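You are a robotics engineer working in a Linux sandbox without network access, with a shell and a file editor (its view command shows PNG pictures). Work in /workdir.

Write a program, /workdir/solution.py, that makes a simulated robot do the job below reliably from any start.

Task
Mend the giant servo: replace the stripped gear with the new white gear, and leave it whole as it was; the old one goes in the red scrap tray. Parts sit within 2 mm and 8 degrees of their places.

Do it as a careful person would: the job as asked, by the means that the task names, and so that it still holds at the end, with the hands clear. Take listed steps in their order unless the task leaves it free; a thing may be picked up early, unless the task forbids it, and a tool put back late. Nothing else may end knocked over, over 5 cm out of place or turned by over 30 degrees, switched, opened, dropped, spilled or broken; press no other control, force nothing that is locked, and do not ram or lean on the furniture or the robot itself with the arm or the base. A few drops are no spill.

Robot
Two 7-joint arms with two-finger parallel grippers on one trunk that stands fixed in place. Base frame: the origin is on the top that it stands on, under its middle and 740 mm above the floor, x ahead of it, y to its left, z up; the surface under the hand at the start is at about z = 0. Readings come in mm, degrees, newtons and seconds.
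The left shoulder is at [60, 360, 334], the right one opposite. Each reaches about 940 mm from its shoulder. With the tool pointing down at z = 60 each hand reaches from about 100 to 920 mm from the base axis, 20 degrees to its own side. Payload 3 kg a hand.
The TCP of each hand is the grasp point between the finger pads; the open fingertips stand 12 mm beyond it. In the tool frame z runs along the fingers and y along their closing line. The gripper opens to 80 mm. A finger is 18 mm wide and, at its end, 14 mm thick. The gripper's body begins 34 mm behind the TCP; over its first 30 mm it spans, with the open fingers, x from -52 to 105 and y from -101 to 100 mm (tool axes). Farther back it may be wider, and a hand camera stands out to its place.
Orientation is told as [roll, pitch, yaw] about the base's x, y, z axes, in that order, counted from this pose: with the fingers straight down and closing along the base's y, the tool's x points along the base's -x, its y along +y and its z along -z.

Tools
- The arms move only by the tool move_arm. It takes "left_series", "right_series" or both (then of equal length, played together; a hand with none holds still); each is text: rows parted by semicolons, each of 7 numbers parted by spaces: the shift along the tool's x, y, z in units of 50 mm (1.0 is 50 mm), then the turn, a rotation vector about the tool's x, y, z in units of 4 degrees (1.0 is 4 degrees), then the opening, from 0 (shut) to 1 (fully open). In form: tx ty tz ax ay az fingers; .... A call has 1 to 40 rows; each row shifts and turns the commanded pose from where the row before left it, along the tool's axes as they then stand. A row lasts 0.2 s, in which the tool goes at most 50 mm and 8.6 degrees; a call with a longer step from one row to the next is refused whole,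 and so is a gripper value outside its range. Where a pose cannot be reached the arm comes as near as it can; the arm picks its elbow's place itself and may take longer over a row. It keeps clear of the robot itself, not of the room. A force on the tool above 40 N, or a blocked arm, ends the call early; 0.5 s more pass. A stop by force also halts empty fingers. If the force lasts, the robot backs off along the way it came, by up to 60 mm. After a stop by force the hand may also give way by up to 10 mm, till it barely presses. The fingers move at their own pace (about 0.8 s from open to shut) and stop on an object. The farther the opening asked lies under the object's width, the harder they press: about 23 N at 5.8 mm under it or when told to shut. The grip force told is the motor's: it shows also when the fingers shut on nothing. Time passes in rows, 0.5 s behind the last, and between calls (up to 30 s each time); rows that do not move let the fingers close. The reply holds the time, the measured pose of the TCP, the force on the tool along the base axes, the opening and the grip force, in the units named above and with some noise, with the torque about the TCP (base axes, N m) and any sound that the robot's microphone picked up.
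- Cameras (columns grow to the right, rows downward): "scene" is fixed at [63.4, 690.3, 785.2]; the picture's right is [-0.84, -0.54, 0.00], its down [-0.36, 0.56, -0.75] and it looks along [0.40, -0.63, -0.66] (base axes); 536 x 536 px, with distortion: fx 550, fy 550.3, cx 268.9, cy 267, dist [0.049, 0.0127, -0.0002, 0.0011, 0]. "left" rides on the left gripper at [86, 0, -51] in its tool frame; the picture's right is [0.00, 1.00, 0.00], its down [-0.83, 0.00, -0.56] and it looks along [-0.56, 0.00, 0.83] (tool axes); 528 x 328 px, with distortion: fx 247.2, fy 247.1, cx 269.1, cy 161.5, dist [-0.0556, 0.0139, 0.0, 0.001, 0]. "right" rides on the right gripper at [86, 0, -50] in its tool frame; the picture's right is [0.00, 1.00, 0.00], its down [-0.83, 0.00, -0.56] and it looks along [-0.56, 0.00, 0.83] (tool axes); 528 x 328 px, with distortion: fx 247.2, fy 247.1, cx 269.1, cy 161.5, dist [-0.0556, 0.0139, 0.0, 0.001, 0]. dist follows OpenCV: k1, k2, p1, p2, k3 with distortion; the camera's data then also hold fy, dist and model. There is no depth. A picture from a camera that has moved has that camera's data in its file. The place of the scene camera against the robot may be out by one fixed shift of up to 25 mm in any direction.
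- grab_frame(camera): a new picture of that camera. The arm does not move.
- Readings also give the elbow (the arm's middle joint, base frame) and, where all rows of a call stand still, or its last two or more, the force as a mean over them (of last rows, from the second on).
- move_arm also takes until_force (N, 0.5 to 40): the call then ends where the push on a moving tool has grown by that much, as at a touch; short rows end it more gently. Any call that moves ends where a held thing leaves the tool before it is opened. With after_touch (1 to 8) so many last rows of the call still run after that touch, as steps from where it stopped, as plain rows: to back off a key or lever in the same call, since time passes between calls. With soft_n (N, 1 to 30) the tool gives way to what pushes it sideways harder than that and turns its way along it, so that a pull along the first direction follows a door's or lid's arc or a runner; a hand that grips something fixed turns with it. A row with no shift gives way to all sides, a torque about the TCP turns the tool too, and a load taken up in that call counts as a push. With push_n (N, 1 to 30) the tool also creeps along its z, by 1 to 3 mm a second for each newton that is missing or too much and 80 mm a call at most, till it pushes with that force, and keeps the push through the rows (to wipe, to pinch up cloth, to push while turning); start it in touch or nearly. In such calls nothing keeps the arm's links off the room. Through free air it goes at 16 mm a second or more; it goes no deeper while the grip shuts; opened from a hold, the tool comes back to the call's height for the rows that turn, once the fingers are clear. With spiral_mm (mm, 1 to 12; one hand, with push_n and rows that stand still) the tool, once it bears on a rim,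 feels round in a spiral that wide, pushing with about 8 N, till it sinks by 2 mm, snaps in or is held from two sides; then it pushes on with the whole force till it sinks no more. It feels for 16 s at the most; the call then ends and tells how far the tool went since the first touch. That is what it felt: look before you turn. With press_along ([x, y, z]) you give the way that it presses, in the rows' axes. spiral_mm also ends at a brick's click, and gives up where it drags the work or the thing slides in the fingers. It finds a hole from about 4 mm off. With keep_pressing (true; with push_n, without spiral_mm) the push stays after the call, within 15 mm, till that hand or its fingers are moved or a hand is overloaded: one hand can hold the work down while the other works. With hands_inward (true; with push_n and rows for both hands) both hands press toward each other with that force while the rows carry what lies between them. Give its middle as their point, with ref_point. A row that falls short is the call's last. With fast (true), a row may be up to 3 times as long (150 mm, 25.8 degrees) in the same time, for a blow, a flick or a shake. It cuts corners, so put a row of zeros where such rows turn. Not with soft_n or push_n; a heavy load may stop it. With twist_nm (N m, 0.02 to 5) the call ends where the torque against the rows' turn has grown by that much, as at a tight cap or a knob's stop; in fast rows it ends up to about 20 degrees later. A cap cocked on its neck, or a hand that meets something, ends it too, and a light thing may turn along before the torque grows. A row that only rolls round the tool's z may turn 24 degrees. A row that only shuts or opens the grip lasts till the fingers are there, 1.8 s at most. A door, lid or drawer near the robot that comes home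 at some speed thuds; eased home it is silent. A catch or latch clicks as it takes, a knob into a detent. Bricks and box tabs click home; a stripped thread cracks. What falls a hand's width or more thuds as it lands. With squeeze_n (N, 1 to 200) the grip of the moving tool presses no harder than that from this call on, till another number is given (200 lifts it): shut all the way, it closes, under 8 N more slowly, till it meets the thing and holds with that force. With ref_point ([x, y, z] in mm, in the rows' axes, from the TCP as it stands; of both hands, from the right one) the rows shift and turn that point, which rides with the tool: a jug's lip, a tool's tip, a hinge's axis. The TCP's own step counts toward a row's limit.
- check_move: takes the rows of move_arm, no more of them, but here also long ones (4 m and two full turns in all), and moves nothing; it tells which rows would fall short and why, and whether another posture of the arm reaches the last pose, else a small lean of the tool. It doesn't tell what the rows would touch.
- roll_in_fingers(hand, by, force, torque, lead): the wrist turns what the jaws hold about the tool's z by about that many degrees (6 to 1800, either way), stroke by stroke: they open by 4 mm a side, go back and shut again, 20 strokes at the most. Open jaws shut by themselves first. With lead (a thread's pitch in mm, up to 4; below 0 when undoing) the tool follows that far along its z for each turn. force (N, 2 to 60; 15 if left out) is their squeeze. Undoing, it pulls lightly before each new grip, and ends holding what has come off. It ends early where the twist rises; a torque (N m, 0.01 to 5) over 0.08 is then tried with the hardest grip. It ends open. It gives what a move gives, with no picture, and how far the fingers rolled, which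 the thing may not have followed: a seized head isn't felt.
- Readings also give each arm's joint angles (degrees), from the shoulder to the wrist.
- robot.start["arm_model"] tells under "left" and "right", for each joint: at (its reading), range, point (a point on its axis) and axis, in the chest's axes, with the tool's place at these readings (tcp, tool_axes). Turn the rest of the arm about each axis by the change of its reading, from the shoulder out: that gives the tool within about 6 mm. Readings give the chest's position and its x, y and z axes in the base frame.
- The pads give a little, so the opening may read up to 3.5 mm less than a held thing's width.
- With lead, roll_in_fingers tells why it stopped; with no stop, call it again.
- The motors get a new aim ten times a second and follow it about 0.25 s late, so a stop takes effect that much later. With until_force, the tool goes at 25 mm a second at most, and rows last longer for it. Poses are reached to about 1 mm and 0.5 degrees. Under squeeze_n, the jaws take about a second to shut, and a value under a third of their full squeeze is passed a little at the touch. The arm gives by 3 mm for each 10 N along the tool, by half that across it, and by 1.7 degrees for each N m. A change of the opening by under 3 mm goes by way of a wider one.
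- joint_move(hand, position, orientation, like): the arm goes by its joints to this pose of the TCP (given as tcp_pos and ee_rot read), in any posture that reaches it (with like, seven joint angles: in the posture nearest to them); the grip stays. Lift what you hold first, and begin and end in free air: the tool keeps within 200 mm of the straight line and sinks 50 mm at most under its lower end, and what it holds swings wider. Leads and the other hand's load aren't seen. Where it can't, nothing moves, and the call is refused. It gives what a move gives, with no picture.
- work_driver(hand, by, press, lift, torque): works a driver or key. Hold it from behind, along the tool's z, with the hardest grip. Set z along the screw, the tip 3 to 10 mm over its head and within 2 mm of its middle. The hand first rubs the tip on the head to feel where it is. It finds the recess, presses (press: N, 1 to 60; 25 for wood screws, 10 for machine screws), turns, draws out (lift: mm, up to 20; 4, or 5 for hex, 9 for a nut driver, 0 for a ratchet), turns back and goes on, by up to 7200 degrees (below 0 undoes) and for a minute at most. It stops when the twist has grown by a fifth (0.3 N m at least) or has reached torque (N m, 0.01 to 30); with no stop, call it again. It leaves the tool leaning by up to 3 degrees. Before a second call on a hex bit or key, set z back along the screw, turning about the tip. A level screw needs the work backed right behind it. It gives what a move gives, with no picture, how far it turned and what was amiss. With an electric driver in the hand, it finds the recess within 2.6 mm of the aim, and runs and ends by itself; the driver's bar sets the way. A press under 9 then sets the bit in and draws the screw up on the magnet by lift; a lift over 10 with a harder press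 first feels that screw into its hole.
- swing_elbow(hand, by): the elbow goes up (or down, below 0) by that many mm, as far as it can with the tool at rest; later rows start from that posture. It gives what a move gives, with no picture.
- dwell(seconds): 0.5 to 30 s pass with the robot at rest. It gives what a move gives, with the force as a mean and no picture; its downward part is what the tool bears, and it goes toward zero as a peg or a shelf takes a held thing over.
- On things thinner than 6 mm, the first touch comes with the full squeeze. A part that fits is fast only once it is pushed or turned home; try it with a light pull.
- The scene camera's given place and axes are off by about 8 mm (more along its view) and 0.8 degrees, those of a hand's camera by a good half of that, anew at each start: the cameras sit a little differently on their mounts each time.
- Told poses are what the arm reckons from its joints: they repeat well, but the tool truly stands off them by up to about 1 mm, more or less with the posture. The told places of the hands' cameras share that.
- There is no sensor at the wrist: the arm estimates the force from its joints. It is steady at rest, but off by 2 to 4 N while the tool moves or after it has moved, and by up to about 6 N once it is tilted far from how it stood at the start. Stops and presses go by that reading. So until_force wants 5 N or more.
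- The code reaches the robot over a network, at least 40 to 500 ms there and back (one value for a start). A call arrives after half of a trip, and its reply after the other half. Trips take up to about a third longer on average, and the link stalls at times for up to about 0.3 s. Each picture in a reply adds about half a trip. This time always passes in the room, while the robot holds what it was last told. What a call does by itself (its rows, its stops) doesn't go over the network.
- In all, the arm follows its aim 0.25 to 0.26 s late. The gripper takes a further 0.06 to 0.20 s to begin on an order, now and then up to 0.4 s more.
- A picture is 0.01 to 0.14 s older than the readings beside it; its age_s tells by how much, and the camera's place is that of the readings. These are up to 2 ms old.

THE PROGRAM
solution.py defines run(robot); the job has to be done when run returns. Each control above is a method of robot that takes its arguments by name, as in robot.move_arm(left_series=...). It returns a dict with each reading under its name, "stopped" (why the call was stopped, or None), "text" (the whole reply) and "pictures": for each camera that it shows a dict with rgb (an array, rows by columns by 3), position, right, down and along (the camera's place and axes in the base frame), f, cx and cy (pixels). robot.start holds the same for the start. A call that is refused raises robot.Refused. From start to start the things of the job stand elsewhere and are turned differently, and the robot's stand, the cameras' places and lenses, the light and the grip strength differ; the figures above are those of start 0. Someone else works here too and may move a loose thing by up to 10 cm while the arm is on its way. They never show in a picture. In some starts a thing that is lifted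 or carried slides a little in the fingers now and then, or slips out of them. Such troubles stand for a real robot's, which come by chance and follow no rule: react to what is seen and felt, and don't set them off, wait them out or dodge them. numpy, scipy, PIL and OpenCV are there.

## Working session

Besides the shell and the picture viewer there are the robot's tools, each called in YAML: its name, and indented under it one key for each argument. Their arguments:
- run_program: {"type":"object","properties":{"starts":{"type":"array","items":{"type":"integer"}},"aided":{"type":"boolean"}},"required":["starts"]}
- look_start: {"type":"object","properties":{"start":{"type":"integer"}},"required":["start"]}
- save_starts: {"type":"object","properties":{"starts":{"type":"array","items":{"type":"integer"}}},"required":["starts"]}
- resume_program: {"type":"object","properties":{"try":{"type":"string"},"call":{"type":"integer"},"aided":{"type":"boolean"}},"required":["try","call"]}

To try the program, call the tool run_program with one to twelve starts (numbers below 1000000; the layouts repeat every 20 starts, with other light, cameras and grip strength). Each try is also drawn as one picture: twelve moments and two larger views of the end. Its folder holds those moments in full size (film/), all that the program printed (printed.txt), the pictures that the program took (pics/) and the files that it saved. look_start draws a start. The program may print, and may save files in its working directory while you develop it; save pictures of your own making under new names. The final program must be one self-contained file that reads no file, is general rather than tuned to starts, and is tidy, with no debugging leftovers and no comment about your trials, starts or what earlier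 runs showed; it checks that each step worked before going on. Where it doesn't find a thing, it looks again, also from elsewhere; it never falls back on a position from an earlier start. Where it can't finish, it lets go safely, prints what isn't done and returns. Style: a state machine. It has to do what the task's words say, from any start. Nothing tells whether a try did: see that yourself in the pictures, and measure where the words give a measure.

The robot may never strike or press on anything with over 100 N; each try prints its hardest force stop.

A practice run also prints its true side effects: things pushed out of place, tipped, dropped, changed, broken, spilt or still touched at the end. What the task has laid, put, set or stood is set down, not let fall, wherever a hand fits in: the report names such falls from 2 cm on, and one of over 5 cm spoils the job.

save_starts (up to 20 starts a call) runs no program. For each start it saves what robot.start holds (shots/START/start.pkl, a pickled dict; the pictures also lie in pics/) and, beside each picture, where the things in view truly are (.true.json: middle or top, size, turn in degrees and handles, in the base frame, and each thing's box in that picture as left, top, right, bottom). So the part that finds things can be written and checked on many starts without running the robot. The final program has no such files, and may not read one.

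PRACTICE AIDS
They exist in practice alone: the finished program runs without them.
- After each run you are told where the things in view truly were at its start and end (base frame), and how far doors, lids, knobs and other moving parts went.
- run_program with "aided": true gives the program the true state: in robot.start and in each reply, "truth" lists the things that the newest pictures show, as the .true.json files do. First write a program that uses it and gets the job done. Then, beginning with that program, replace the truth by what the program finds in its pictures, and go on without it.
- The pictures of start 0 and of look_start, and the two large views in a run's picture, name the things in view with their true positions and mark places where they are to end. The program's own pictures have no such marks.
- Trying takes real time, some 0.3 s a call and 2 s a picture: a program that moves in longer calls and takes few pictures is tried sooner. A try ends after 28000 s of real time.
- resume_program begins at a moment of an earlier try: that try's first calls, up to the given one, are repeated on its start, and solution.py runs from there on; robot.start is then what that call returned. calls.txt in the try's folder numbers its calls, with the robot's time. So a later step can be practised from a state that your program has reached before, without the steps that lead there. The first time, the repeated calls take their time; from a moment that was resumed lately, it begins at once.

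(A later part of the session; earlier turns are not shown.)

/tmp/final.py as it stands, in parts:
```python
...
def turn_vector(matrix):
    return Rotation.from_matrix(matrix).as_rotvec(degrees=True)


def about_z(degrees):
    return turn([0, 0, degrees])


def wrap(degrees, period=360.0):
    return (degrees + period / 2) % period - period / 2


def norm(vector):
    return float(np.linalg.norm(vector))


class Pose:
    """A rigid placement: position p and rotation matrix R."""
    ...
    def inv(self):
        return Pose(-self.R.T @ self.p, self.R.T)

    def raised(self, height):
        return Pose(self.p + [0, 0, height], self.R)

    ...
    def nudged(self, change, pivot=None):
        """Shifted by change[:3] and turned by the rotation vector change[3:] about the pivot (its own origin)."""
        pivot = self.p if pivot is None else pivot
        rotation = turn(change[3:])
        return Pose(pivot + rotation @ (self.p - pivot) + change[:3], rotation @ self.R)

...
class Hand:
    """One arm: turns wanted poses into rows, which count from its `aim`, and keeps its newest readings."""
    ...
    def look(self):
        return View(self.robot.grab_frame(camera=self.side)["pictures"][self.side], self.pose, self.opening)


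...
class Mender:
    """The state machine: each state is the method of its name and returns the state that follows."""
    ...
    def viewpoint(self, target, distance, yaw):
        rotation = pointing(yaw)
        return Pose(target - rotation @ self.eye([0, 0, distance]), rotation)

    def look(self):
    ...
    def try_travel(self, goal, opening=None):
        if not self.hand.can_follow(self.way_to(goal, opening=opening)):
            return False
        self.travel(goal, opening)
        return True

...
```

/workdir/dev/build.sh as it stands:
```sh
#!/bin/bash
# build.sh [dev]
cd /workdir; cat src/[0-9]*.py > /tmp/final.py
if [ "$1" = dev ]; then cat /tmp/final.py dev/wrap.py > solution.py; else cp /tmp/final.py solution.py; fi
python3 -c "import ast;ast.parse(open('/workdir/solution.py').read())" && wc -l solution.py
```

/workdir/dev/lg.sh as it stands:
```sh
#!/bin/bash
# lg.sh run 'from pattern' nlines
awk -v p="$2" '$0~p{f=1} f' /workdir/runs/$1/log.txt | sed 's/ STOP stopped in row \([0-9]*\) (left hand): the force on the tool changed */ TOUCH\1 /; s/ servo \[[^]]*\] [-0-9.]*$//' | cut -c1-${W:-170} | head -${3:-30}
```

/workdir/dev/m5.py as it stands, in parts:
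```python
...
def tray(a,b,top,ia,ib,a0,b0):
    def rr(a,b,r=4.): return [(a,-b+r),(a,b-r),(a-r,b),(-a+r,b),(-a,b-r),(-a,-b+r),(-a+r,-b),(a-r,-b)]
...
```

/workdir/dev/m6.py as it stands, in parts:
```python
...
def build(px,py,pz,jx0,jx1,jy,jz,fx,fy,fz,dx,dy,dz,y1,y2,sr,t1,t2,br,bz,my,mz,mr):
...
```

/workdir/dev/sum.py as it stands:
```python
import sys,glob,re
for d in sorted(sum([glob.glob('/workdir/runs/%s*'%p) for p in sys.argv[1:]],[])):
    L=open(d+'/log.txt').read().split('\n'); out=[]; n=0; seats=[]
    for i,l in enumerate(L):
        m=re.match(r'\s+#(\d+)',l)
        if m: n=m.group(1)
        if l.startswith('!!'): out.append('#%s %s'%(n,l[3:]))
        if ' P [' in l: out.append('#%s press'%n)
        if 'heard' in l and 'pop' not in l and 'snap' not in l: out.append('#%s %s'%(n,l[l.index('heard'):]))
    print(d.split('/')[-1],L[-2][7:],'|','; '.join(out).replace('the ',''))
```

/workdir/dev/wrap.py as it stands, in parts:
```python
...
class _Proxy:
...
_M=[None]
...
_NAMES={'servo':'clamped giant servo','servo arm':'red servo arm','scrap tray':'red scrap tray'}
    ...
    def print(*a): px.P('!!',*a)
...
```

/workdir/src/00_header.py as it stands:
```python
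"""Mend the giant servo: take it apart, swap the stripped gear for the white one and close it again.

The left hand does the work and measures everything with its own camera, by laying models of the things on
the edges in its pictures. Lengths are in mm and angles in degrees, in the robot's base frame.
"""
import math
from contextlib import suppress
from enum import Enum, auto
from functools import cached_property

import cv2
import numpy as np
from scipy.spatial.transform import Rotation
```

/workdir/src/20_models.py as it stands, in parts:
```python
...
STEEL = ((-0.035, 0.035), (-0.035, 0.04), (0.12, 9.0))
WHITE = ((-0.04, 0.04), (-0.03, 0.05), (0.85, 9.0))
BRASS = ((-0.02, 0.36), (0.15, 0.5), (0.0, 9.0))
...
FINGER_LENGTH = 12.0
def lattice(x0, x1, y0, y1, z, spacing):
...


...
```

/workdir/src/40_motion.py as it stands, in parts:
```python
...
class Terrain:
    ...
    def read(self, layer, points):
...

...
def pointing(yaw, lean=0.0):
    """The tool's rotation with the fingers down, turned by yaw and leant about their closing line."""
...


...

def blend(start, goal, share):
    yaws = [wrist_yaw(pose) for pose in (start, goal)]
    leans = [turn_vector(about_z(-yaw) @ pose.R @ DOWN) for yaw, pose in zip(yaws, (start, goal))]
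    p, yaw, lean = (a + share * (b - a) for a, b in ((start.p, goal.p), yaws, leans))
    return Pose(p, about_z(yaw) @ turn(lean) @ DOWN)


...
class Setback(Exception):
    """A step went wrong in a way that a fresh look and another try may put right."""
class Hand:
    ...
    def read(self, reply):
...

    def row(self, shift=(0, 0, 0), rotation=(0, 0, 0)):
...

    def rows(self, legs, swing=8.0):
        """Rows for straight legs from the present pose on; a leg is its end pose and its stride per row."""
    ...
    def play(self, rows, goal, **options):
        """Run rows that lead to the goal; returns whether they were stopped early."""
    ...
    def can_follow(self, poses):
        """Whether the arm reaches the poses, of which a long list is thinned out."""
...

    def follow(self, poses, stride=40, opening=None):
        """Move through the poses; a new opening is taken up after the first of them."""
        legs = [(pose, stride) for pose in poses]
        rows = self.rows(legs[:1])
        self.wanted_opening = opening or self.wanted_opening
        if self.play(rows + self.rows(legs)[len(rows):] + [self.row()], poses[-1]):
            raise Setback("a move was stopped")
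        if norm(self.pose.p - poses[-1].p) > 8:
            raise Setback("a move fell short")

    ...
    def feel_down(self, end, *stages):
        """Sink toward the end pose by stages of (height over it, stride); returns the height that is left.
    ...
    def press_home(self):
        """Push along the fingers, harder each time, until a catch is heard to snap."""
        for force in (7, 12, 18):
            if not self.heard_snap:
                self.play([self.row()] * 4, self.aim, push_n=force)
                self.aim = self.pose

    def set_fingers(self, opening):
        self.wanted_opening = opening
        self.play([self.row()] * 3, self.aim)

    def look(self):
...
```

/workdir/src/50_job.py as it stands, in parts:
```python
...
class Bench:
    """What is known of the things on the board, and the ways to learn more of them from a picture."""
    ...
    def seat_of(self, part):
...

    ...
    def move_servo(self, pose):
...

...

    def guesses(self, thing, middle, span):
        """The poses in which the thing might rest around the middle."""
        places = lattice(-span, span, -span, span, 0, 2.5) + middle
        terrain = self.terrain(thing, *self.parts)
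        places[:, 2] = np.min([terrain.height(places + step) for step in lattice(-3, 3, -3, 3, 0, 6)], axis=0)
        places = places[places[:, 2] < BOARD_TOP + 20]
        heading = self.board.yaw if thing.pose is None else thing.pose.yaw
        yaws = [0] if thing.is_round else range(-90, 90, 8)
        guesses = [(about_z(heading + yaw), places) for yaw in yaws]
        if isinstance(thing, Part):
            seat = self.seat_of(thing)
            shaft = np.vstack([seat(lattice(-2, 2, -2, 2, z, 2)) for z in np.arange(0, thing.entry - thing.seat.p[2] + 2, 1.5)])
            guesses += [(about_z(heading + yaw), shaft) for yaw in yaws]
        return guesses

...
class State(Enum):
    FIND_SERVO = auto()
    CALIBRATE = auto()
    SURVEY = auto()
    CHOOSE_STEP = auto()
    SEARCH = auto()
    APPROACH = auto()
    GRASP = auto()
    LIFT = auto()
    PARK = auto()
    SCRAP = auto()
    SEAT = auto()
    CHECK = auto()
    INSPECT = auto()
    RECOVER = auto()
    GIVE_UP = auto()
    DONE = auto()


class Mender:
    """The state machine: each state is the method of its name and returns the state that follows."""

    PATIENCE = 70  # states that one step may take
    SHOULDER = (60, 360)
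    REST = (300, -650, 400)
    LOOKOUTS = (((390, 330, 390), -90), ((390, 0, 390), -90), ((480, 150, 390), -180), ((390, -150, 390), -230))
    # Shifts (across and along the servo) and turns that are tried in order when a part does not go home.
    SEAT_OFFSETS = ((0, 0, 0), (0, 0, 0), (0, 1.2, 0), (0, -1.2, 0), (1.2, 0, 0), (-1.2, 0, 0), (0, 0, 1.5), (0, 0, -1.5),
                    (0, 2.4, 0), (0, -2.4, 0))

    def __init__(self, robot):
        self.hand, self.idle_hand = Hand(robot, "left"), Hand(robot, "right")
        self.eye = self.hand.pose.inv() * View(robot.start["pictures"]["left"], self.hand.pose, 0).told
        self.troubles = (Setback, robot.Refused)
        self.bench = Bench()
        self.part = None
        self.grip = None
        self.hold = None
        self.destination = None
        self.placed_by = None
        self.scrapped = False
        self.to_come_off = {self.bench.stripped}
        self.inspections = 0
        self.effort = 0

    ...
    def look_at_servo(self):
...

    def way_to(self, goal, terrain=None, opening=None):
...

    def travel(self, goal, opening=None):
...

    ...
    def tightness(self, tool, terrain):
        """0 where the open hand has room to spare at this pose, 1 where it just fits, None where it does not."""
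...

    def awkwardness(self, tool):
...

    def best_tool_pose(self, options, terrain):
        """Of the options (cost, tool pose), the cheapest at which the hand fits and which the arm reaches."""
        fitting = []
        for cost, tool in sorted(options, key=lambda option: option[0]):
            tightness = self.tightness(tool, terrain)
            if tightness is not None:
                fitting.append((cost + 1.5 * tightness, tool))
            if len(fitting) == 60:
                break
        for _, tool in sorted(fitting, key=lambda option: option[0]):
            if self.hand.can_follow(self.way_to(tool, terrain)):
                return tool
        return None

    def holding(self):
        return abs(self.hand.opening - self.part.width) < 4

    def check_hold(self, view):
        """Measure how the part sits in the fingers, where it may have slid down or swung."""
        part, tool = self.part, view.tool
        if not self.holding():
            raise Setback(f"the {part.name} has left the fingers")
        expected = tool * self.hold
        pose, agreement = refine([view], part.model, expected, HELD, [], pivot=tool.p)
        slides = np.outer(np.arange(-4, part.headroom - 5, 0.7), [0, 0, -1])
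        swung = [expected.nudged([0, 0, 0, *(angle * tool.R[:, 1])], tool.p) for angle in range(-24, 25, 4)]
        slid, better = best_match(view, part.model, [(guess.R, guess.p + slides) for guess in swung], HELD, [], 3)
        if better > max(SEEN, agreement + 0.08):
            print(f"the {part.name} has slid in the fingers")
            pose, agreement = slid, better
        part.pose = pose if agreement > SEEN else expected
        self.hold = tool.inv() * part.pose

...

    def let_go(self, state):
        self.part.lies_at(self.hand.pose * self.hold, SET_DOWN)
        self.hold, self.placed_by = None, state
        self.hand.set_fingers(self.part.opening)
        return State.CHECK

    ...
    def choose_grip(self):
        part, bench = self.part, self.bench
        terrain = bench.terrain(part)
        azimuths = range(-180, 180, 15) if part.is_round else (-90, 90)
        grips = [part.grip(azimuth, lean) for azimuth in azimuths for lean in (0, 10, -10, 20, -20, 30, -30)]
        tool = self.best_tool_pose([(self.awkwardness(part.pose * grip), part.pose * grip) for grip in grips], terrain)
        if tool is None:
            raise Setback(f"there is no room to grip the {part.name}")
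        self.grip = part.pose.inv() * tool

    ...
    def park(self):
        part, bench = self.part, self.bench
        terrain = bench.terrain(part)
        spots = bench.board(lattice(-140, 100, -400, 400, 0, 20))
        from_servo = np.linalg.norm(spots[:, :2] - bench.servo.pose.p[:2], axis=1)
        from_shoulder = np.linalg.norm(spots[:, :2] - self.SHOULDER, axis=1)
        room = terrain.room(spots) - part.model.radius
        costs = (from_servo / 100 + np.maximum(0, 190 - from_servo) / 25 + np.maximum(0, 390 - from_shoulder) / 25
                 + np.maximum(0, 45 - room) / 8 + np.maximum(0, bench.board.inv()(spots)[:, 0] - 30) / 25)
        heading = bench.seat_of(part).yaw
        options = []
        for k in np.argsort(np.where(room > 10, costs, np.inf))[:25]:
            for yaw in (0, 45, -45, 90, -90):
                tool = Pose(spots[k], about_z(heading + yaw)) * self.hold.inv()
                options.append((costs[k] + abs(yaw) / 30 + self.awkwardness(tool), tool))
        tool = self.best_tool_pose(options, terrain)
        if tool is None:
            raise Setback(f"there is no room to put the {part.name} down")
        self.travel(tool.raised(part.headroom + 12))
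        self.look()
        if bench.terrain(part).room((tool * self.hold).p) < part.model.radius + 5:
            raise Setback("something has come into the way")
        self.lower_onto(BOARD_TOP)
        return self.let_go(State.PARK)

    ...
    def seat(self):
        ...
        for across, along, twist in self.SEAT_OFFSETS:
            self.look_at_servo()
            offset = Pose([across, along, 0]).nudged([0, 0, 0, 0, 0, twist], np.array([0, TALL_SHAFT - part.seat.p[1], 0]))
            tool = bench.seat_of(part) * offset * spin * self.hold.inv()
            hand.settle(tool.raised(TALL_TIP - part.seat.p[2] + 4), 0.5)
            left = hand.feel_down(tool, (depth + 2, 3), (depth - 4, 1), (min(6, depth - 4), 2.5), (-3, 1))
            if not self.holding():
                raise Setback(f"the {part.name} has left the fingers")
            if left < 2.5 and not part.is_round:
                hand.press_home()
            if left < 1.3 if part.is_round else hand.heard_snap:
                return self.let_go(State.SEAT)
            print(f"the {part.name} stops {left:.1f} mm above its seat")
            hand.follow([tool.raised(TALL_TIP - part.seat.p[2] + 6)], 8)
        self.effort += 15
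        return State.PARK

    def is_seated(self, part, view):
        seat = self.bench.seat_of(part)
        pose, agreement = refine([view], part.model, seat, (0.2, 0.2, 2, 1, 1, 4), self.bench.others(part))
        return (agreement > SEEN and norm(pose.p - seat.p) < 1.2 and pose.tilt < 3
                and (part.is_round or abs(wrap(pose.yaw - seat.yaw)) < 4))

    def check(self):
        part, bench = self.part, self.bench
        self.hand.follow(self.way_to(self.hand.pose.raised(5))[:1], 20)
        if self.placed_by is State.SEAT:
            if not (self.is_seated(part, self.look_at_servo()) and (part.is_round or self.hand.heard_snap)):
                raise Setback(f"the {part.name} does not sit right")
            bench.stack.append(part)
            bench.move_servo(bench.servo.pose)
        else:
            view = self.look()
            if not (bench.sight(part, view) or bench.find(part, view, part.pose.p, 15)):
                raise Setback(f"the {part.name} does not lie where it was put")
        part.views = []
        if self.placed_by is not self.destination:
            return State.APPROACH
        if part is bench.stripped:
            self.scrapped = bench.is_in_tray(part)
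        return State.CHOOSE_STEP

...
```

```bash
cd /workdir
python3 - <<'E'
def sub(p,a,b,n=1):
    s=open(p).read(); assert s.count(a)>=1,(p,a); open(p,'w').write(s.replace(a,b) if n==0 else s.replace(a,b,n))
def between(p,a,b,new):
    s=open(p).read(); i=s.index(a); k=s.index(b,i); open(p,'w').write(s[:i]+new+s[k:])
o='src/20_models.py'; m='src/40_motion.py'; j='src/50_job.py'
sub(o,'(-0.03, 0.05), (0.85, 9.0))','(-0.03, 0.05), (0.22, 9.0))')
sub(m,'''        self.wanted_opening = opening or self.wanted_opening
''','''        if opening is not None:
            self.wanted_opening = opening
''')
sub(m,'''    def set_fingers(self, opening):
        self.wanted_opening = opening
        self.play([self.row()] * 3, self.aim)
''','''    def set_fingers(self, opening, sink=0.0):
        self.wanted_opening = opening
        goal = self.aim.raised(-sink)
        self.play(self.rows([(goal, 5)]) + [self.row()] * 3, goal)
''')
sub(m,"for force in (7, 12, 18):","for force in (8, 14, 22):")
sub(m,"self.play([self.row()] * 4, self.aim, push_n=force)","self.play([self.row()] * 6, self.aim, push_n=force)")
sub(m,'''def blend(start, goal, share):''','''def spare_reach(points):
    """How far inside the left hand's range on the board each point lies."""
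    own, other = (np.linalg.norm(points[:, :2] - (60, y), axis=1) for y in (360, -360))
    return np.min([790 - own, own - 225, other - 205, points[:, 0] - 150], axis=0)


def blend(start, goal, share):''')
sub(j,'''    SHOULDER = (60, 360)
''','')
sub(j,'''    SEAT = auto()
''','''    SEAT = auto()
    PRESS = auto()
''')
sub(j,'''    def guesses(self, thing, middle, span):''','''    def parking_spots(self, part):
        """Free spots on the board, handy and well within reach, each with its cost."""
        spots = self.board(lattice(-140, 100, -400, 400, 0, 20))
        from_servo = np.linalg.norm(spots[:, :2] - self.servo.pose.p[:2], axis=1)
        room = self.terrain(part).room(spots) - part.model.radius
        costs = (from_servo / 120 + np.maximum(0, 180 - from_servo) / 25 + np.maximum(0, 110 - spare_reach(spots)) / 12
                 + np.maximum(0, 40 - room) / 8 + np.maximum(0, spots[:, 0] - self.board.p[0] - 40) / 30)
        return [(costs[k], spots[k]) for k in np.argsort(costs) if room[k] > 10][:25]

    def guesses(self, thing, middle, span):''')
between(j,'''        spots = bench.board(lattice(-140, 100, -400, 400, 0, 20))''','''        if tool is None:
            raise Setback(f"there is no room to put''','''        heading = bench.seat_of(part).yaw
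        options = []
        for cost, spot in bench.parking_spots(part):
            for yaw in (0, 45, -45, 90, -90):
                tool = Pose(spot, about_z(heading + yaw)) * self.hold.inv()
                options.append((cost + abs(yaw) / 30 + self.awkwardness(tool), tool))
        tool = self.best_tool_pose(options, bench.terrain(part))
''')
sub(j,'''        part, bench = self.part, self.bench
        terrain = bench.terrain(part)
        heading''','''        part, bench = self.part, self.bench
        heading''')
between(j,'''        fitting = []
''','''    def holding(self):''','''        rated = [(cost, self.tightness(tool, terrain), tool) for cost, tool in options]
        fitting = [(cost + 1.5 * tightness, tool) for cost, tightness, tool in rated if tightness is not None]
        missed = []
        for _, tool in sorted(fitting, key=lambda option: option[0]):
            if any(norm(tool.p - other.p) < 25 and norm(turn_vector(tool.R.T @ other.R)) < 19 for other in missed):
                continue
            if self.hand.can_follow(self.way_to(tool, terrain)):
                return tool
            missed.append(tool)
        return None

''')
sub(j,'''        swung = [expected.nudged([0, 0, 0, *(angle * tool.R[:, 1])], tool.p) for angle in range(-24, 25, 4)]
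''','''        swung = [expected.nudged([0, 0, 0, *(angle * tool.R[:, 1])], tool.p) for angle in range(-24, 25, 4)]
        if not part.is_round:
            swung += [expected * Pose(R=about_z(angle)) for angle in range(-21, 22, 3)]
''')
sub(j,"where it may have slid down or swung.","where it may have slid down, swung or twisted.")
sub(j,'print(f"the {part.name} has slid in the fingers")','print(f"the {part.name} has shifted in the fingers")')
sub(j,'''        self.hand.set_fingers(self.part.opening)
        return State.CHECK''','''        self.pressed = False
        self.hand.set_fingers(self.part.opening, sink)
        return State.CHECK''')
sub(j,"def let_go(self, state):","def let_go(self, state, sink=0.0):")
sub(j,'''        self.scrapped = False
''','''        self.pressed = False
        self.scrapped = False
''')
sub(j,'''            if left < 2.5 and not part.is_round:
                hand.press_home()
            if left < 1.3 if part.is_round else hand.heard_snap:
                return self.let_go(State.SEAT)
''','''            if part.is_round and left < 1.3:
                return self.let_go(State.SEAT)
            if not part.is_round and left < 2.3:
                return self.let_go(State.SEAT, sink=1.5)  # the least upward tug would undo the catch
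''')
sub(j,'''    def is_seated(self, part, view):''','''    def press(self):
        """Push the cover or the arm home with the shut fingertips."""
        part = self.part
        tool = Pose(self.bench.seat_of(part)([0, -4, part.model.height + FINGER_LENGTH]), pointing(self.work_yaw))
        self.pressed = True
        self.hand.follow([tool.raised(20)], 15, opening=0)
        self.hand.feel_down(tool, (5, 3), (-4, 1))
        self.hand.press_home()
        return State.CHECK

    def is_seated(self, part, view):''')
between(j,'''            if not (self.is_seated(part, self.look_at_servo()) and''','''            bench.stack.append(part)''','''            loose = not (part.is_round or self.hand.heard_snap)
            if loose and not self.pressed:
                return State.PRESS
            self.travel(self.hand.aim, part.opening)
            if not self.is_seated(part, self.look_at_servo()):
                raise Setback(f"the {part.name} does not sit right")
            if loose and self.effort < self.PATIENCE / 3:
                raise Setback(f"the {part.name} was not heard to snap home")
''')
E
grep -n "def check(self)" -A 28 src/50_job.py; grep -n "opening or" src/*.py
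```

```text
520:    def check(self):
521-        part, bench = self.part, self.bench
522-        self.hand.follow(self.way_to(self.hand.pose.raised(5))[:1], 20)
523-        if self.placed_by is State.SEAT:
524-            loose = not (part.is_round or self.hand.heard_snap)
525-            if loose and not self.pressed:
526-                return State.PRESS
527-            self.travel(self.hand.aim, part.opening)
528-            if not self.is_seated(part, self.look_at_servo()):
529-                raise Setback(f"the {part.name} does not sit right")
530-            if loose and self.effort < self.PATIENCE / 3:
531-                raise Setback(f"the {part.name} was not heard to snap home")
532-            bench.stack.append(part)
533-            bench.move_servo(bench.servo.pose)
534-        else:
535-            view = self.look()
536-            if not (bench.sight(part, view) or bench.find(part, view, part.pose.p, 15)):
537-                raise Setback(f"the {part.name} does not lie where it was put")
538-        part.views = []
539-        if self.placed_by is not self.destination:
540-            return State.APPROACH
541-        if part is bench.stripped:
542-            self.scrapped = bench.is_in_tray(part)
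543-        return State.CHOOSE_STEP
544-
545-    def inspect(self):
546-        bench = self.bench
547-        view = self.seek(bench.tray, bench.tray.pose.p)
548-        if not bench.find(bench.stripped, view, bench.tray.pose.p, 50):
src/50_job.py:216:        points = [BODY_POINTS, finger_points(self.hand.opening), finger_points(opening or self.hand.opening)]
```

```bash
cd /workdir && cat > dev/ed.py <<'E'
def sub(p,a,b,n=1):
    s=open(p).read(); assert s.count(a)>=1,(p,a); open(p,'w').write(s.replace(a,b) if n==0 else s.replace(a,b,n))
def between(p,a,b,new):
    s=open(p).read(); i=s.index(a); k=s.index(b,i); open(p,'w').write(s[:i]+new+s[k:])
h='/workdir/src/00_header.py'; g='/workdir/src/10_geometry.py'; o='/workdir/src/20_models.py'; vi='/workdir/src/30_vision.py'; m='/workdir/src/40_motion.py'; j='/workdir/src/50_job.py'
E
python3 - <<'E'
exec(open('/workdir/dev/ed.py').read())
between(j,'''        self.hand.follow(self.way_to(self.hand.pose.raised(5))[:1], 20)
        if self.placed_by is State.SEAT:''','''            if loose and self.effort''','''        self.hand.follow(self.way_to(self.hand.pose.raised(5))[:1], 20, part.opening)
        if self.placed_by is State.SEAT:
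            loose = not (part.is_round or self.hand.heard_snap)
            to_press = loose and not self.pressed
            if not self.is_seated(part, self.look_at_servo(), 2.5 if to_press else 1.2):
                raise Setback(f"the {part.name} does not sit right")
            if to_press:
                return State.PRESS
''')
sub(j,"def is_seated(self, part, view):","def is_seated(self, part, view, slack=1.2):")
sub(j,"norm(pose.p - seat.p) < 1.2 and","norm(pose.p - seat.p) < slack and")
E
cat > dev/layouts.py <<'E'
exec(open('/workdir/dev/v.py').read())
import json
def layout(s):
    T={}
    for f in glob.glob('/workdir/shots/%d/pics/*.true.json'%s):
        d=json.load(open(f))
        for t in (d if isinstance(d,list) else d.get('things',d.get('truth'))):
            if 'centre' in t: T[t['name']]=t
    return T
def bench_of(s):
    T=layout(s); b=Bench(); S=T['clamped giant servo']['centre']; b.board=Pose([S[0],S[1],12]); b.move_servo(b.board); b.white.pose=Pose([S[0]-70,S[1]-160,20])
    t=T['red scrap tray']; b.tray.pose=Pose([*t['centre'][:2],12],about_z(t['yaw']+90)); return b
if __name__=='__main__':
  for s in range(20):
    try: b=bench_of(s)
    except KeyError as e: print(s,'missing',e); continue
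    out=[]
    for part in b.stack[:0:-1]:
        c,p=b.parking_spots(part)[0]; part.pose=Pose(p); out.append('%s %.1f r%d'%((p[:2]-b.board.p[:2]).astype(int),c,spare_reach(p[None])[0]))
    print(s,b.board.p[:2].astype(int),'tray',(b.tray.pose.p[:2]-b.board.p[:2]).astype(int),'|',*out)
E
python3 dev/layouts.py
```

```text
0 [357 190] tray [  20 -165] | [ 40 180] 1.5 r112 [ -60 -280] 2.4 r147 [  40 -300] 2.5 r211 [  0 340] 2.9 r117
1 [307  90] tray [  31 -180] | [  40 -320] 2.7 r110 [ 60 160] 3.2 r101 [ 80 340] 4.3 r109 [100 260] 4.3 r122
2 missing 'red scrap tray'
3 [357 140] tray [  30 -280] | [ 40 180] 1.5 r114 [  40 -140] 3.7 r247 [ -80 -240] 2.1 r127 [ 40 340] 2.9 r132
4 [357  40] tray [   9 -117] | [ 20 180] 1.5 r121 [   0 -260] 2.2 r123 [ 40 360] 3.0 r114 [  80 -220] 3.3 r131
5 [357 140] tray [  32 -156] | [ 40 180] 1.5 r114 [ -20 -280] 2.3 r148 [-100 -240] 2.5 r107 [  60 -260] 2.9 r191
6 [307  40] tray [ -85 -251] | [  40 -180] 1.5 r156 [ 60 180] 2.2 r112 [  40 -280] 2.7 r106 [ -20 -180] 3.6 r111
7 [307 140] tray [ -22 -242] | [  40 -140] 2.6 r197 [ 80 160] 3.4 r107 [  40 -360] 3.0 r114 [ 60 360] 3.7 r112
8 missing 'red scrap tray'
9 missing 'red scrap tray'
10 [357 190] tray [  15 -190] | [ 40 180] 1.5 r112 [   0 -320] 2.7 r170 [ -80 -260] 2.4 r127 [  0 340] 2.9 r117
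11 [357  40] tray [  48 -120] | [ 20 180] 1.5 r121 [   0 -260] 2.2 r123 [ 40 360] 3.0 r114 [  80 -220] 3.3 r131
12 missing 'clamped giant servo'
13 [357 140] tray [  30 -280] | [ 40 180] 1.5 r114 [  40 -140] 3.7 r247 [ -80 -240] 2.1 r127 [ 40 340] 2.9 r132
14 [357 190] tray [ -64 -254] | [  40 -180] 1.5 r247 [ 40 180] 1.5 r112 [  40 -300] 2.5 r211 [  0 340] 2.9 r117
15 [307  90] tray [ -76 -250] | [  40 -180] 1.5 r189 [ 60 160] 3.2 r101 [  40 -280] 2.4 r128 [ 100 -140] 3.8 r252
16 [357  40] tray [-113 -244] | [  20 -180] 1.5 r180 [ 20 180] 1.5 r121 [   0 -280] 2.3 r115 [ 40 340] 2.9 r112
17 [357 140] tray [ -97 -254] | [  20 -180] 1.5 r227 [ 40 180] 1.5 r114 [  20 -280] 2.3 r180 [ -20 -340] 2.8 r114
18 missing 'red scrap tray'
19 [357 190] tray [  29 -148] | [ 40 180] 1.5 r112 [ -40 -260] 2.2 r167 [  40 -300] 2.6 r211 [  0 340] 2.9 r117
```

```bash
cd /workdir && sed -i "s/if ' P \[' in l: out.append('#%s press'%n)/if ' P [' in l: out.append('#%s push'%n)\n        if l.startswith(('== search','== press')): out.append('#%s %s'%(n,' '.join(l.split()[1:3])))/" dev/sum.py && sed -i "s/'; '.join(out).replace('the ','')/'; '.join(out[:24]).replace('the ','')/" dev/sum.py && dev/build.sh dev
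```

```text
1371 solution.py
```

run_program:
  starts: [21,27,32,33,34,35,36,38]
  aided: true

```text
start 21: the program ran to its end; ended at 261 s after 192 calls; force stops 0; side effects: none; picture: runs/023_start21/film.png
truly, at the start (base frame, mm): white gear middle [237.0, -70.0, 27.0], turned -90.0 degrees; gear cover middle [307.0, 90.0, 89.0], turned -90.0 degrees; red servo arm middle [307.0, 106.0, 117.0], turned -90.0 degrees; red scrap tray top [338.0, -90.0, 16.0], turned 85.0 degrees; servo leaflet middle [589.0, 90.0, 133.0], turned -90.0 degrees; red scrap tray middle [338.0, -90.0, 23.0], turned 85.0 degrees; clamped giant servo middle [307.0, 90.0, 66.0], turned -90.0 degrees; servo project board middle [307.0, 90.0, 14.0], turned -90.0 degrees
truly, at the end (base frame, mm): gear cover middle [307.0, 91.0, 89.0], turned -89.0 degrees; red servo arm middle [307.0, 107.0, 117.0], turned -90.0 degrees; stripped gear middle [338.0, -91.0, 23.0], turned -90.0 degrees; red scrap tray top [338.0, -90.0, 16.0], turned 85.0 degrees; clamped giant servo middle [307.0, 91.0, 66.0], turned -90.0 degrees; servo project board middle [307.0, 90.0, 14.0], turned -90.0 degrees; red scrap tray middle [338.0, -90.0, 23.0], turned 85.0 degrees; servo leaflet middle [589.0, 90.0, 133.0], turned -90.0 degrees; white signal plug middle [337.0, -692.0, 5.0], turned -90.0 degrees

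start 27: the program ran to its end; ended at 292 s after 210 calls; force stops 0; side effects: none; picture: runs/023_start27/film.png
truly, at the start (base frame, mm): white gear middle [237.0, -20.0, 27.0], turned -90.0 degrees; gear cover middle [307.0, 140.0, 89.0], turned -90.0 degrees; red servo arm middle [307.0, 156.0, 117.0], turned -90.0 degrees; red scrap tray top [285.0, -102.0, 16.0], turned -18.0 degrees; servo leaflet middle [597.0, 135.0, 133.0], turned -90.0 degrees; red scrap tray middle [285.0, -102.0, 23.0], turned -18.0 degrees; clamped giant servo middle [307.0, 140.0, 66.0], turned -90.0 degrees; servo project board middle [307.0, 140.0, 14.0], turned -90.0 degrees
truly, at the end (base frame, mm): gear cover middle [305.0, 142.0, 89.0], turned -90.0 degrees; red servo arm middle [305.0, 157.0, 117.0], turned -89.0 degrees; stripped gear middle [283.0, -101.0, 23.0], turned -90.0 degrees; red scrap tray top [285.0, -102.0, 16.0], turned -18.0 degrees; clamped giant servo middle [305.0, 142.0, 66.0], turned -90.0 degrees; servo project board middle [307.0, 140.0, 14.0], turned -90.0 degrees; servo leaflet middle [597.0, 135.0, 133.0], turned -90.0 degrees; red scrap tray middle [285.0, -102.0, 23.0], turned -18.0 degrees; white signal plug middle [337.0, -642.0, 5.0], turned -90.0 degrees

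start 32: the program ran to its end; ended at 311 s after 206 calls; force stops 0; side effects: none; picture: runs/023_start32/film.png
truly, at the start (base frame, mm): white gear middle [237.0, -120.0, 27.0], turned -90.0 degrees; gear cover middle [307.0, 40.0, 89.0], turned -90.0 degrees; red servo arm middle [307.0, 56.0, 117.0], turned -90.0 degrees; red scrap tray top [353.0, -96.0, 16.0], turned 95.0 degrees; red scrap tray middle [353.0, -96.0, 23.0], turned 95.0 degrees; servo leaflet middle [595.0, 39.0, 133.0], turned -91.0 degrees; clamped giant servo middle [307.0, 40.0, 66.0], turned -90.0 degrees; servo project board middle [307.0, 40.0, 14.0], turned -90.0 degrees
truly, at the end (base frame, mm): gear cover middle [307.0, 41.0, 89.0], turned -89.0 degrees; red servo arm middle [307.0, 56.0, 117.0], turned -90.0 degrees; stripped gear middle [354.0, -98.0, 23.0], turned -90.0 degrees; red scrap tray top [353.0, -97.0, 16.0], turned 95.0 degrees; clamped giant servo middle [307.0, 41.0, 66.0], turned -90.0 degrees; servo project board middle [307.0, 40.0, 14.0], turned -90.0 degrees; red scrap tray middle [353.0, -97.0, 23.0], turned 95.0 degrees; servo leaflet middle [595.0, 39.0, 133.0], turned -91.0 degrees; white signal plug middle [337.0, -742.0, 5.0], turned -90.0 degrees

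start 33: the program ran to its end; ended at 257 s after 198 calls; force stops 0; side effects: none; picture: runs/023_start33/film.png
truly, at the start (base frame, mm): white gear middle [287.0, -20.0, 27.0], turned -90.0 degrees; gear cover middle [357.0, 140.0, 89.0], turned -90.0 degrees; red servo arm middle [357.0, 156.0, 117.0], turned -90.0 degrees; red scrap tray top [387.0, -140.0, 16.0], turned -90.0 degrees; red scrap tray middle [387.0, -140.0, 23.0], turned -90.0 degrees; servo leaflet middle [641.0, 168.0, 133.0], turned -89.0 degrees; clamped giant servo middle [357.0, 140.0, 66.0], turned -90.0 degrees; servo project board middle [357.0, 140.0, 14.0], turned -90.0 degrees
truly, at the end (base frame, mm): gear cover middle [356.0, 141.0, 89.0], turned -90.0 degrees; red servo arm middle [356.0, 156.0, 117.0], turned -90.0 degrees; stripped gear middle [388.0, -139.0, 23.0], turned -81.0 degrees; red scrap tray top [387.0, -140.0, 16.0], turned -90.0 degrees; clamped giant servo middle [356.0, 141.0, 66.0], turned -90.0 degrees; servo project board middle [357.0, 140.0, 14.0], turned -90.0 degrees; servo leaflet middle [641.0, 168.0, 133.0], turned -89.0 degrees; red scrap tray middle [387.0, -140.0, 23.0], turned -90.0 degrees; white signal plug middle [387.0, -642.0, 5.0], turned -90.0 degrees

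start 34: the program ran to its end; ended at 311 s after 200 calls; force stops 0; side effects: none; picture: runs/023_start34/film.png
truly, at the start (base frame, mm): white gear middle [287.0, 30.0, 27.0], turned -90.0 degrees; gear cover middle [357.0, 190.0, 89.0], turned -90.0 degrees; red servo arm middle [357.0, 206.0, 117.0], turned -90.0 degrees; red scrap tray top [293.0, -64.0, 16.0], turned -137.0 degrees; servo leaflet middle [650.0, 188.0, 133.0], turned -89.0 degrees; clamped giant servo middle [357.0, 190.0, 66.0], turned -90.0 degrees; red scrap tray middle [293.0, -64.0, 23.0], turned -137.0 degrees; servo project board middle [357.0, 190.0, 14.0], turned -90.0 degrees
truly, at the end (base frame, mm): gear cover middle [356.0, 191.0, 89.0], turned -90.0 degrees; red servo arm middle [356.0, 206.0, 117.0], turned -90.0 degrees; stripped gear middle [293.0, -62.0, 23.0], turned -90.0 degrees; red scrap tray top [293.0, -64.0, 16.0], turned -137.0 degrees; clamped giant servo middle [356.0, 191.0, 66.0], turned -90.0 degrees; servo project board middle [357.0, 190.0, 14.0], turned -90.0 degrees; servo leaflet middle [650.0, 188.0, 133.0], turned -89.0 degrees; red scrap tray middle [293.0, -64.0, 23.0], turned -137.0 degrees; white signal plug middle [387.0, -592.0, 5.0], turned -90.0 degrees

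start 35: the program ran to its end; ended at 337 s after 197 calls; force stops 0; side effects: none; picture: runs/023_start35/film.png
truly, at the start (base frame, mm): white gear middle [237.0, -70.0, 27.0], turned -90.0 degrees; gear cover middle [307.0, 90.0, 89.0], turned -90.0 degrees; red servo arm middle [307.0, 106.0, 117.0], turned -90.0 degrees; red scrap tray top [231.0, -160.0, 16.0], turned 178.0 degrees; servo leaflet middle [589.0, 90.0, 133.0], turned -90.0 degrees; clamped giant servo middle [307.0, 90.0, 66.0], turned -90.0 degrees; servo project board middle [307.0, 90.0, 14.0], turned -90.0 degrees
truly, at the end (base frame, mm): gear cover middle [307.0, 91.0, 89.0], turned -90.0 degrees; red servo arm middle [307.0, 106.0, 117.0], turned -90.0 degrees; stripped gear middle [232.0, -159.0, 23.0], turned -90.0 degrees; red scrap tray top [231.0, -160.0, 16.0], turned 178.0 degrees; clamped giant servo middle [307.0, 91.0, 66.0], turned -90.0 degrees; servo project board middle [307.0, 90.0, 14.0], turned -90.0 degrees; servo leaflet middle [589.0, 90.0, 133.0], turned -90.0 degrees; red scrap tray middle [231.0, -160.0, 23.0], turned 178.0 degrees; white signal plug middle [337.0, -692.0, 5.0], turned -90.0 degrees

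start 36: the program ran to its end; ended at 259 s after 195 calls; force stops 0; side effects: none; picture: runs/023_start36/film.png
truly, at the start (base frame, mm): white gear middle [287.0, -120.0, 27.0], turned -90.0 degrees; gear cover middle [357.0, 40.0, 89.0], turned -90.0 degrees; red servo arm middle [357.0, 56.0, 117.0], turned -90.0 degrees; red scrap tray top [244.0, -204.0, 16.0], turned -162.0 degrees; servo leaflet middle [642.0, 58.0, 133.0], turned -92.0 degrees; clamped giant servo middle [357.0, 40.0, 66.0], turned -90.0 degrees; servo project board middle [357.0, 40.0, 14.0], turned -90.0 degrees; red scrap tray middle [244.0, -204.0, 23.0], turned -162.0 degrees
truly, at the end (base frame, mm): gear cover middle [357.0, 41.0, 89.0], turned -90.0 degrees; red servo arm middle [357.0, 56.0, 117.0], turned -90.0 degrees; stripped gear middle [244.0, -204.0, 23.0], turned -70.0 degrees; red scrap tray top [244.0, -204.0, 16.0], turned -162.0 degrees; clamped giant servo middle [357.0, 41.0, 66.0], turned -90.0 degrees; servo project board middle [357.0, 40.0, 14.0], turned -90.0 degrees; servo leaflet middle [642.0, 58.0, 133.0], turned -92.0 degrees; red scrap tray middle [244.0, -204.0, 23.0], turned -162.0 degrees; white signal plug middle [387.0, -742.0, 5.0], turned -90.0 degrees

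start 38: the program ran to its end; ended at 257 s after 192 calls; force stops 0; side effects: none; picture: runs/023_start38/film.png
truly, at the start (base frame, mm): white gear middle [287.0, -120.0, 27.0], turned -90.0 degrees; gear cover middle [357.0, 40.0, 89.0], turned -90.0 degrees; red servo arm middle [357.0, 56.0, 117.0], turned -90.0 degrees; servo leaflet middle [645.0, 47.0, 133.0], turned -89.0 degrees; clamped giant servo middle [357.0, 40.0, 66.0], turned -90.0 degrees; servo project board middle [357.0, 40.0, 14.0], turned -90.0 degrees
truly, at the end (base frame, mm): gear cover middle [356.0, 41.0, 89.0], turned -90.0 degrees; red servo arm middle [356.0, 56.0, 117.0], turned -90.0 degrees; stripped gear middle [197.0, -134.0, 23.0], turned -90.0 degrees; red scrap tray top [197.0, -134.0, 16.0], turned 23.0 degrees; clamped giant servo middle [356.0, 41.0, 66.0], turned -90.0 degrees; servo project board middle [357.0, 40.0, 14.0], turned -90.0 degrees; servo leaflet middle [645.0, 47.0, 133.0], turned -89.0 degrees; red scrap tray middle [197.0, -134.0, 23.0], turned 23.0 degrees; white signal plug middle [387.0, -742.0, 5.0], turned -90.0 degrees
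```

```bash
cd /workdir; python3 dev/sum.py 023
```

```text
023_start21 t261 | #192 servo is mended
023_start27 t292 | #119 search brass; #210 servo is mended
023_start32 t310 | #167 gear cover stops 5.7 mm above its seat; #206 servo is mended
023_start33 t257 | #168 press gear; #198 servo is mended
023_start34 t311 | #171 press gear; #200 servo is mended
023_start35 t337 | #169 press gear; #186 servo arm has shifted in fingers; #197 servo is mended
023_start36 t259 | #195 servo is mended
023_start38 t257 | #192 servo is mended
```

```bash
cd /workdir; cat > dev/fin.py <<'E'
import sys,glob,re
for d in sorted(sum([glob.glob('/workdir/runs/%s*'%p) for p in sys.argv[1:]],[])):
    L=open(d+'/log.txt').read().split('\n'); last={}; st=''
    for l in L:
        if l.startswith('=='): st=l.split()[1]
        m=re.match(r'   -> (\w+) \w+ at .*\| true \[(.*), (.*)\] z(\S+) yaw (\S+) tilt (\S+).*servo \[ *(\S+) +(\S+) *\]',l)
        if m and st=='check': last[m.group(1)]='%s(%+.1f %+.1f z%s y%s t%s)'%(m.group(1)[:3],float(m.group(2))-float(m.group(7)),float(m.group(3))-float(m.group(8)),m.group(4)[:-2],m.group(5)[:-2],m.group(6))
    print(d.split('/')[-1][4:],*[last.get(k,'-') for k in ('white','brass','output')])
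E
python3 dev/fin.py 023 021_start2 019; dev/lg.sh 023_start33 '== seat gear cover' 22 | grep -v picture
```

```text
start24 whi(-0.9 +14.9 z80 y1 t0) bra(-0.7 -6.0 z85 y1 t0) out(-1.0 +15.0 z93 y1 t0)
start28 whi(-0.5 +15.5 z80 y1 t0) bra(+0.7 -6.9 z85 y0 t0) out(+0.8 +15.4 z93 y0 t0)
start31 whi(+0.3 +14.1 z80 y0 t0) bra(-0.1 -6.9 z85 y-2 t0) out(-0.1 +14.0 z93 y1 t0)
start37 whi(-0.2 +14.6 z80 y4 t0) bra(-0.1 -6.3 z85 y0 t0) out(+0.0 +14.4 z93 y0 t0)
start21 whi(+0.3 +14.5 z80 y6 t0) bra(+0.5 -6.4 z85 y0 t0) out(-0.5 +15.6 z93 y-1 t0)
start22 whi(+0.6 +14.9 z80 y0 t0) bra(-0.2 -6.1 z85 y1 t0) out(+0.6 +14.8 z93 y1 t0)
start23 whi(-0.3 +14.9 z80 y-5 t0) bra(-0.5 -6.2 z85 y-1 t0) out(-0.3 +15.6 z93 y6 t0)
start25 whi(+0.9 +15.0 z80 y4 t0) bra(+0.8 -7.2 z85 y0 t0) out(-0.4 +15.0 z93 y0 t0)
start26 whi(-0.2 +16.1 z80 y1 t0) bra(-0.2 -5.0 z85 y0 t0) out(-0.3 +15.8 z93 y0 t0)
start27 whi(+0.4 +15.5 z80 y1 t0) bra(+0.4 -6.5 z85 y-2 t0) out(+0.4 +15.4 z93 y0 t0)
start29 whi(-0.4 +14.6 z80 y1 t0) bra(-0.5 -5.9 z85 y0 t0) out(-0.8 +15.8 z93 y-1 t0)
start21 whi(+0.5 +15.3 z80 y1 t0) bra(+0.5 -6.8 z85 y0 t0) out(-0.8 +15.3 z93 y-1 t0)
start27 whi(+0.3 +15.4 z80 y1 t0) bra(+1.4 -5.6 z85 y-58 t0) out(+0.3 +16.3 z93 y0 t0)
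start32 whi(-0.3 +15.5 z80 y2 t0) bra(+0.1 -6.6 z85 y0 t0) out(-0.3 +14.5 z93 y-1 t0)
start33 whi(-0.1 +15.5 z80 y2 t0) bra(-0.2 -6.6 z85 y-2 t0) out(-0.5 +15.5 z93 y0 t0)
start34 whi(+0.0 +16.1 z80 y1 t0) bra(-0.1 -5.1 z85 y1 t0) out(-1.4 +15.0 z93 y-1 t0)
start35 whi(-1.6 +15.6 z80 y1 t0) bra(-0.9 -6.5 z85 y1 t0) out(-0.6 +15.3 z93 y0 t0)
start36 whi(+0.8 +15.6 z80 y1 t0) bra(+1.2 -6.3 z85 y1 t0) out(+0.8 +15.6 z93 y-1 t0)
start38 whi(-0.2 +15.2 z80 y60 t0) bra(-0.1 -5.6 z85 y-1 t0) out(-0.0 +15.1 z93 y-1 t0)
== seat gear cover t205 cpu9
   #161 t208.4 l 11r   [356.8, 140.3, 174.1] [-0.1, 0.1, -89.8] F [-0.9, -0.4, -0.5] op 39.6 gf 25.9  
      ag: cover 0.82, cover 0.82, cover 0.82, cover 0.62, servo 0.73
   #163 t210.0 l 4r   [356.5, 140.4, 147.3] [-0.1, 0.1, -89.4] F [-1.4, -0.3, -0.7] op 39.6 gf 26.2  
   #164 t210.9 l 2r   [356.6, 140.4, 147.5] [-0.1, 0.1, -89.3] F [-0.9, 0.2, -0.5] op 39.6 gf 25.8  
   #165 t217.5 l 32r U [356.7, 140.4, 95.9] [0.0, 0.4, -89.5] F [-0.5, 1.8, -1.9] op 39.6 gf 26.3 TOUCH30 
   #166 t218.9 l 4r   [357.3, 140.6, 93.6] [0.0, 0.4, -89.5] F [-1.6, 0.6, 0.3] op 57.6 gf 0.1  
   -> gear cover at [357.1 140.4  71.2] yaw 0.1 tilt 0.2 | true [357.0, 141.0] z71.0 yaw 0.0 tilt 0 hold 
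== check gear cover t219 cpu9
   #167 t220.3 l 4r   [357.1, 141.4, 135.7] [0.0, 0.4, -89.4] F [-0.5, 0.1, 0.1] op 57.6 gf 0.1  
      ag: servo 0.68, cover 0.84
   -> gear cover at [357.1 140.4  71.2] yaw 0.1 tilt 0.2 | true [357.0, 141.0] z71.0 yaw 0.0 tilt 0 hold 
== press gear cover t220 cpu9
   #169 t222.0 l 2r   [357.4, 136.8, 139.8] [-0.1, 0.1, -90.0] F [0.2, 1.9, -0.6] op 0.0 gf 18.8  
   #170 t225.2 l 15r U [357.3, 137.1, 119.9] [-0.1, 0.1, -90.0] F [-0.2, 0.0, -0.4] op 0.0 gf 18.6 TOUCH13 ['heard: snap']
   -> gear cover at [357.1 140.4  71.2] yaw 0.1 tilt 0.2 | true [356.0, 141.0] z70.0 yaw 0.0 tilt 0 hold 
== check gear cover t225 cpu9
   #171 t227.0 l 3r   [357.3, 137.3, 146.9] [0.0, -0.1, -90.0] F [-1.3, 0.0, -1.6] op 58.3 gf 0.0  
      ag: servo 0.74, cover 0.89
```

```bash
cd /workdir
cp -r src /tmp/src_023; mkdir -p keep; cp -r src keep/src_023
cat > dev/drop.py <<'E'

# ======== dev: injected drops (practice of the recovery only)
import os,re
_seed=int(re.search(r'start(\d+)',os.getcwd()).group(1)) if re.search(r'start(\d+)',os.getcwd()) else int.from_bytes(os.urandom(2),'little')
_rng=np.random.default_rng(_seed); _count={}
_follow=Hand.follow
def follow(self,poses,stride=40,opening=None):
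    m=_M[0]
    if self.side=='left' and m.hold is not None and m.holding() and len(poses)>4 and _count.get(m.part.name,0)<DROPS_PER_PART and _rng.random()<DROP_RATE and (m.hand.pose*m.hold).tilt<20:
        _count[m.part.name]=_count.get(m.part.name,0)+1
        rows=self.rows([(p,stride) for p in poses]); k=int(_rng.integers(0,min(len(rows)-1,14)))
        wide='%.4f'%((self.opening+8)/80)
        rows=rows[:k]+[r.rsplit(' ',1)[0]+' '+wide for r in rows[k:k+3]]+['0 0 0 0 0 0 0']*3
        self.read(self.robot.move_arm(left_series=';'.join(rows))); self.aim=self.pose
        print('DROP',m.part.name,'row',k,'foot',np.round((self.pose*m.hold).p-m.bench.servo.pose.p))
        _dropped[0]=True
        raise Setback('dropped')
    return _follow(self,poses,stride,opening)
Hand.follow=follow
_dropped=[False]; _search=Mender.search
def search(self):
    px=self.hand.robot; name=_NAMES.get(self.part.name,self.part.name)
    if _dropped[0] and COLLECT:
        _dropped[0]=False; mid=self.part.pose.p*[1,1,0]+[0,0,30]; px.truth.pop(name,None)
        for d,yaw in ((240,0),(170,-60),(170,50)):
            if self.try_travel(self.viewpoint(mid,d,-90+yaw)):
                self.hand.look()
                if name in px.truth: mid=np.array(px.truth[name]['centre'],float)
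        T=px.truth.get(name); print('LANDED',T and (np.round(np.array(T['centre'])-self.bench.servo.pose.p),T['foot_top_z'],'tilt',T['tilt']))
        if T is None or T['tilt']>30:
            self.part.pose=Pose(mid*[1,1,0]+[0,0,12]); self.scrapped|=self.part is self.bench.stripped
            return State.CHOOSE_STEP if self.destination is not State.SEAT else State.DONE
    elif _dropped[0]: _dropped[0]=False; _fresh[0]=True
    try: return _search(self)
    finally:
        if _fresh[0]:
            _fresh[0]=False; T=px.truth.get(name); print('LANDED',T and (np.round(np.array(T['centre'])-self.bench.servo.pose.p),'tilt',T['tilt']),'seen tilt %.0f'%self.part.pose.tilt)
_fresh=[False]
Mender.search=search
E
cat > dev/build.sh <<'E'
#!/bin/bash
# build.sh [dev | drop 'DROP_RATE=..;DROPS_PER_PART=..;COLLECT=..']
cd /workdir; cat src/[0-9]*.py > /tmp/final.py
if [ "$1" = dev ]; then cat /tmp/final.py dev/wrap.py > solution.py
elif [ "$1" = drop ]; then (cat /tmp/final.py dev/wrap.py dev/drop.py; echo "$2") > solution.py
else cp /tmp/final.py solution.py; fi
python3 -c "import ast;ast.parse(open('/workdir/solution.py').read())" && wc -l solution.py
E
dev/build.sh drop 'DROP_RATE=0.9;DROPS_PER_PART=2;COLLECT=True;Mender.PATIENCE=30'
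```

```text
1411 solution.py
```

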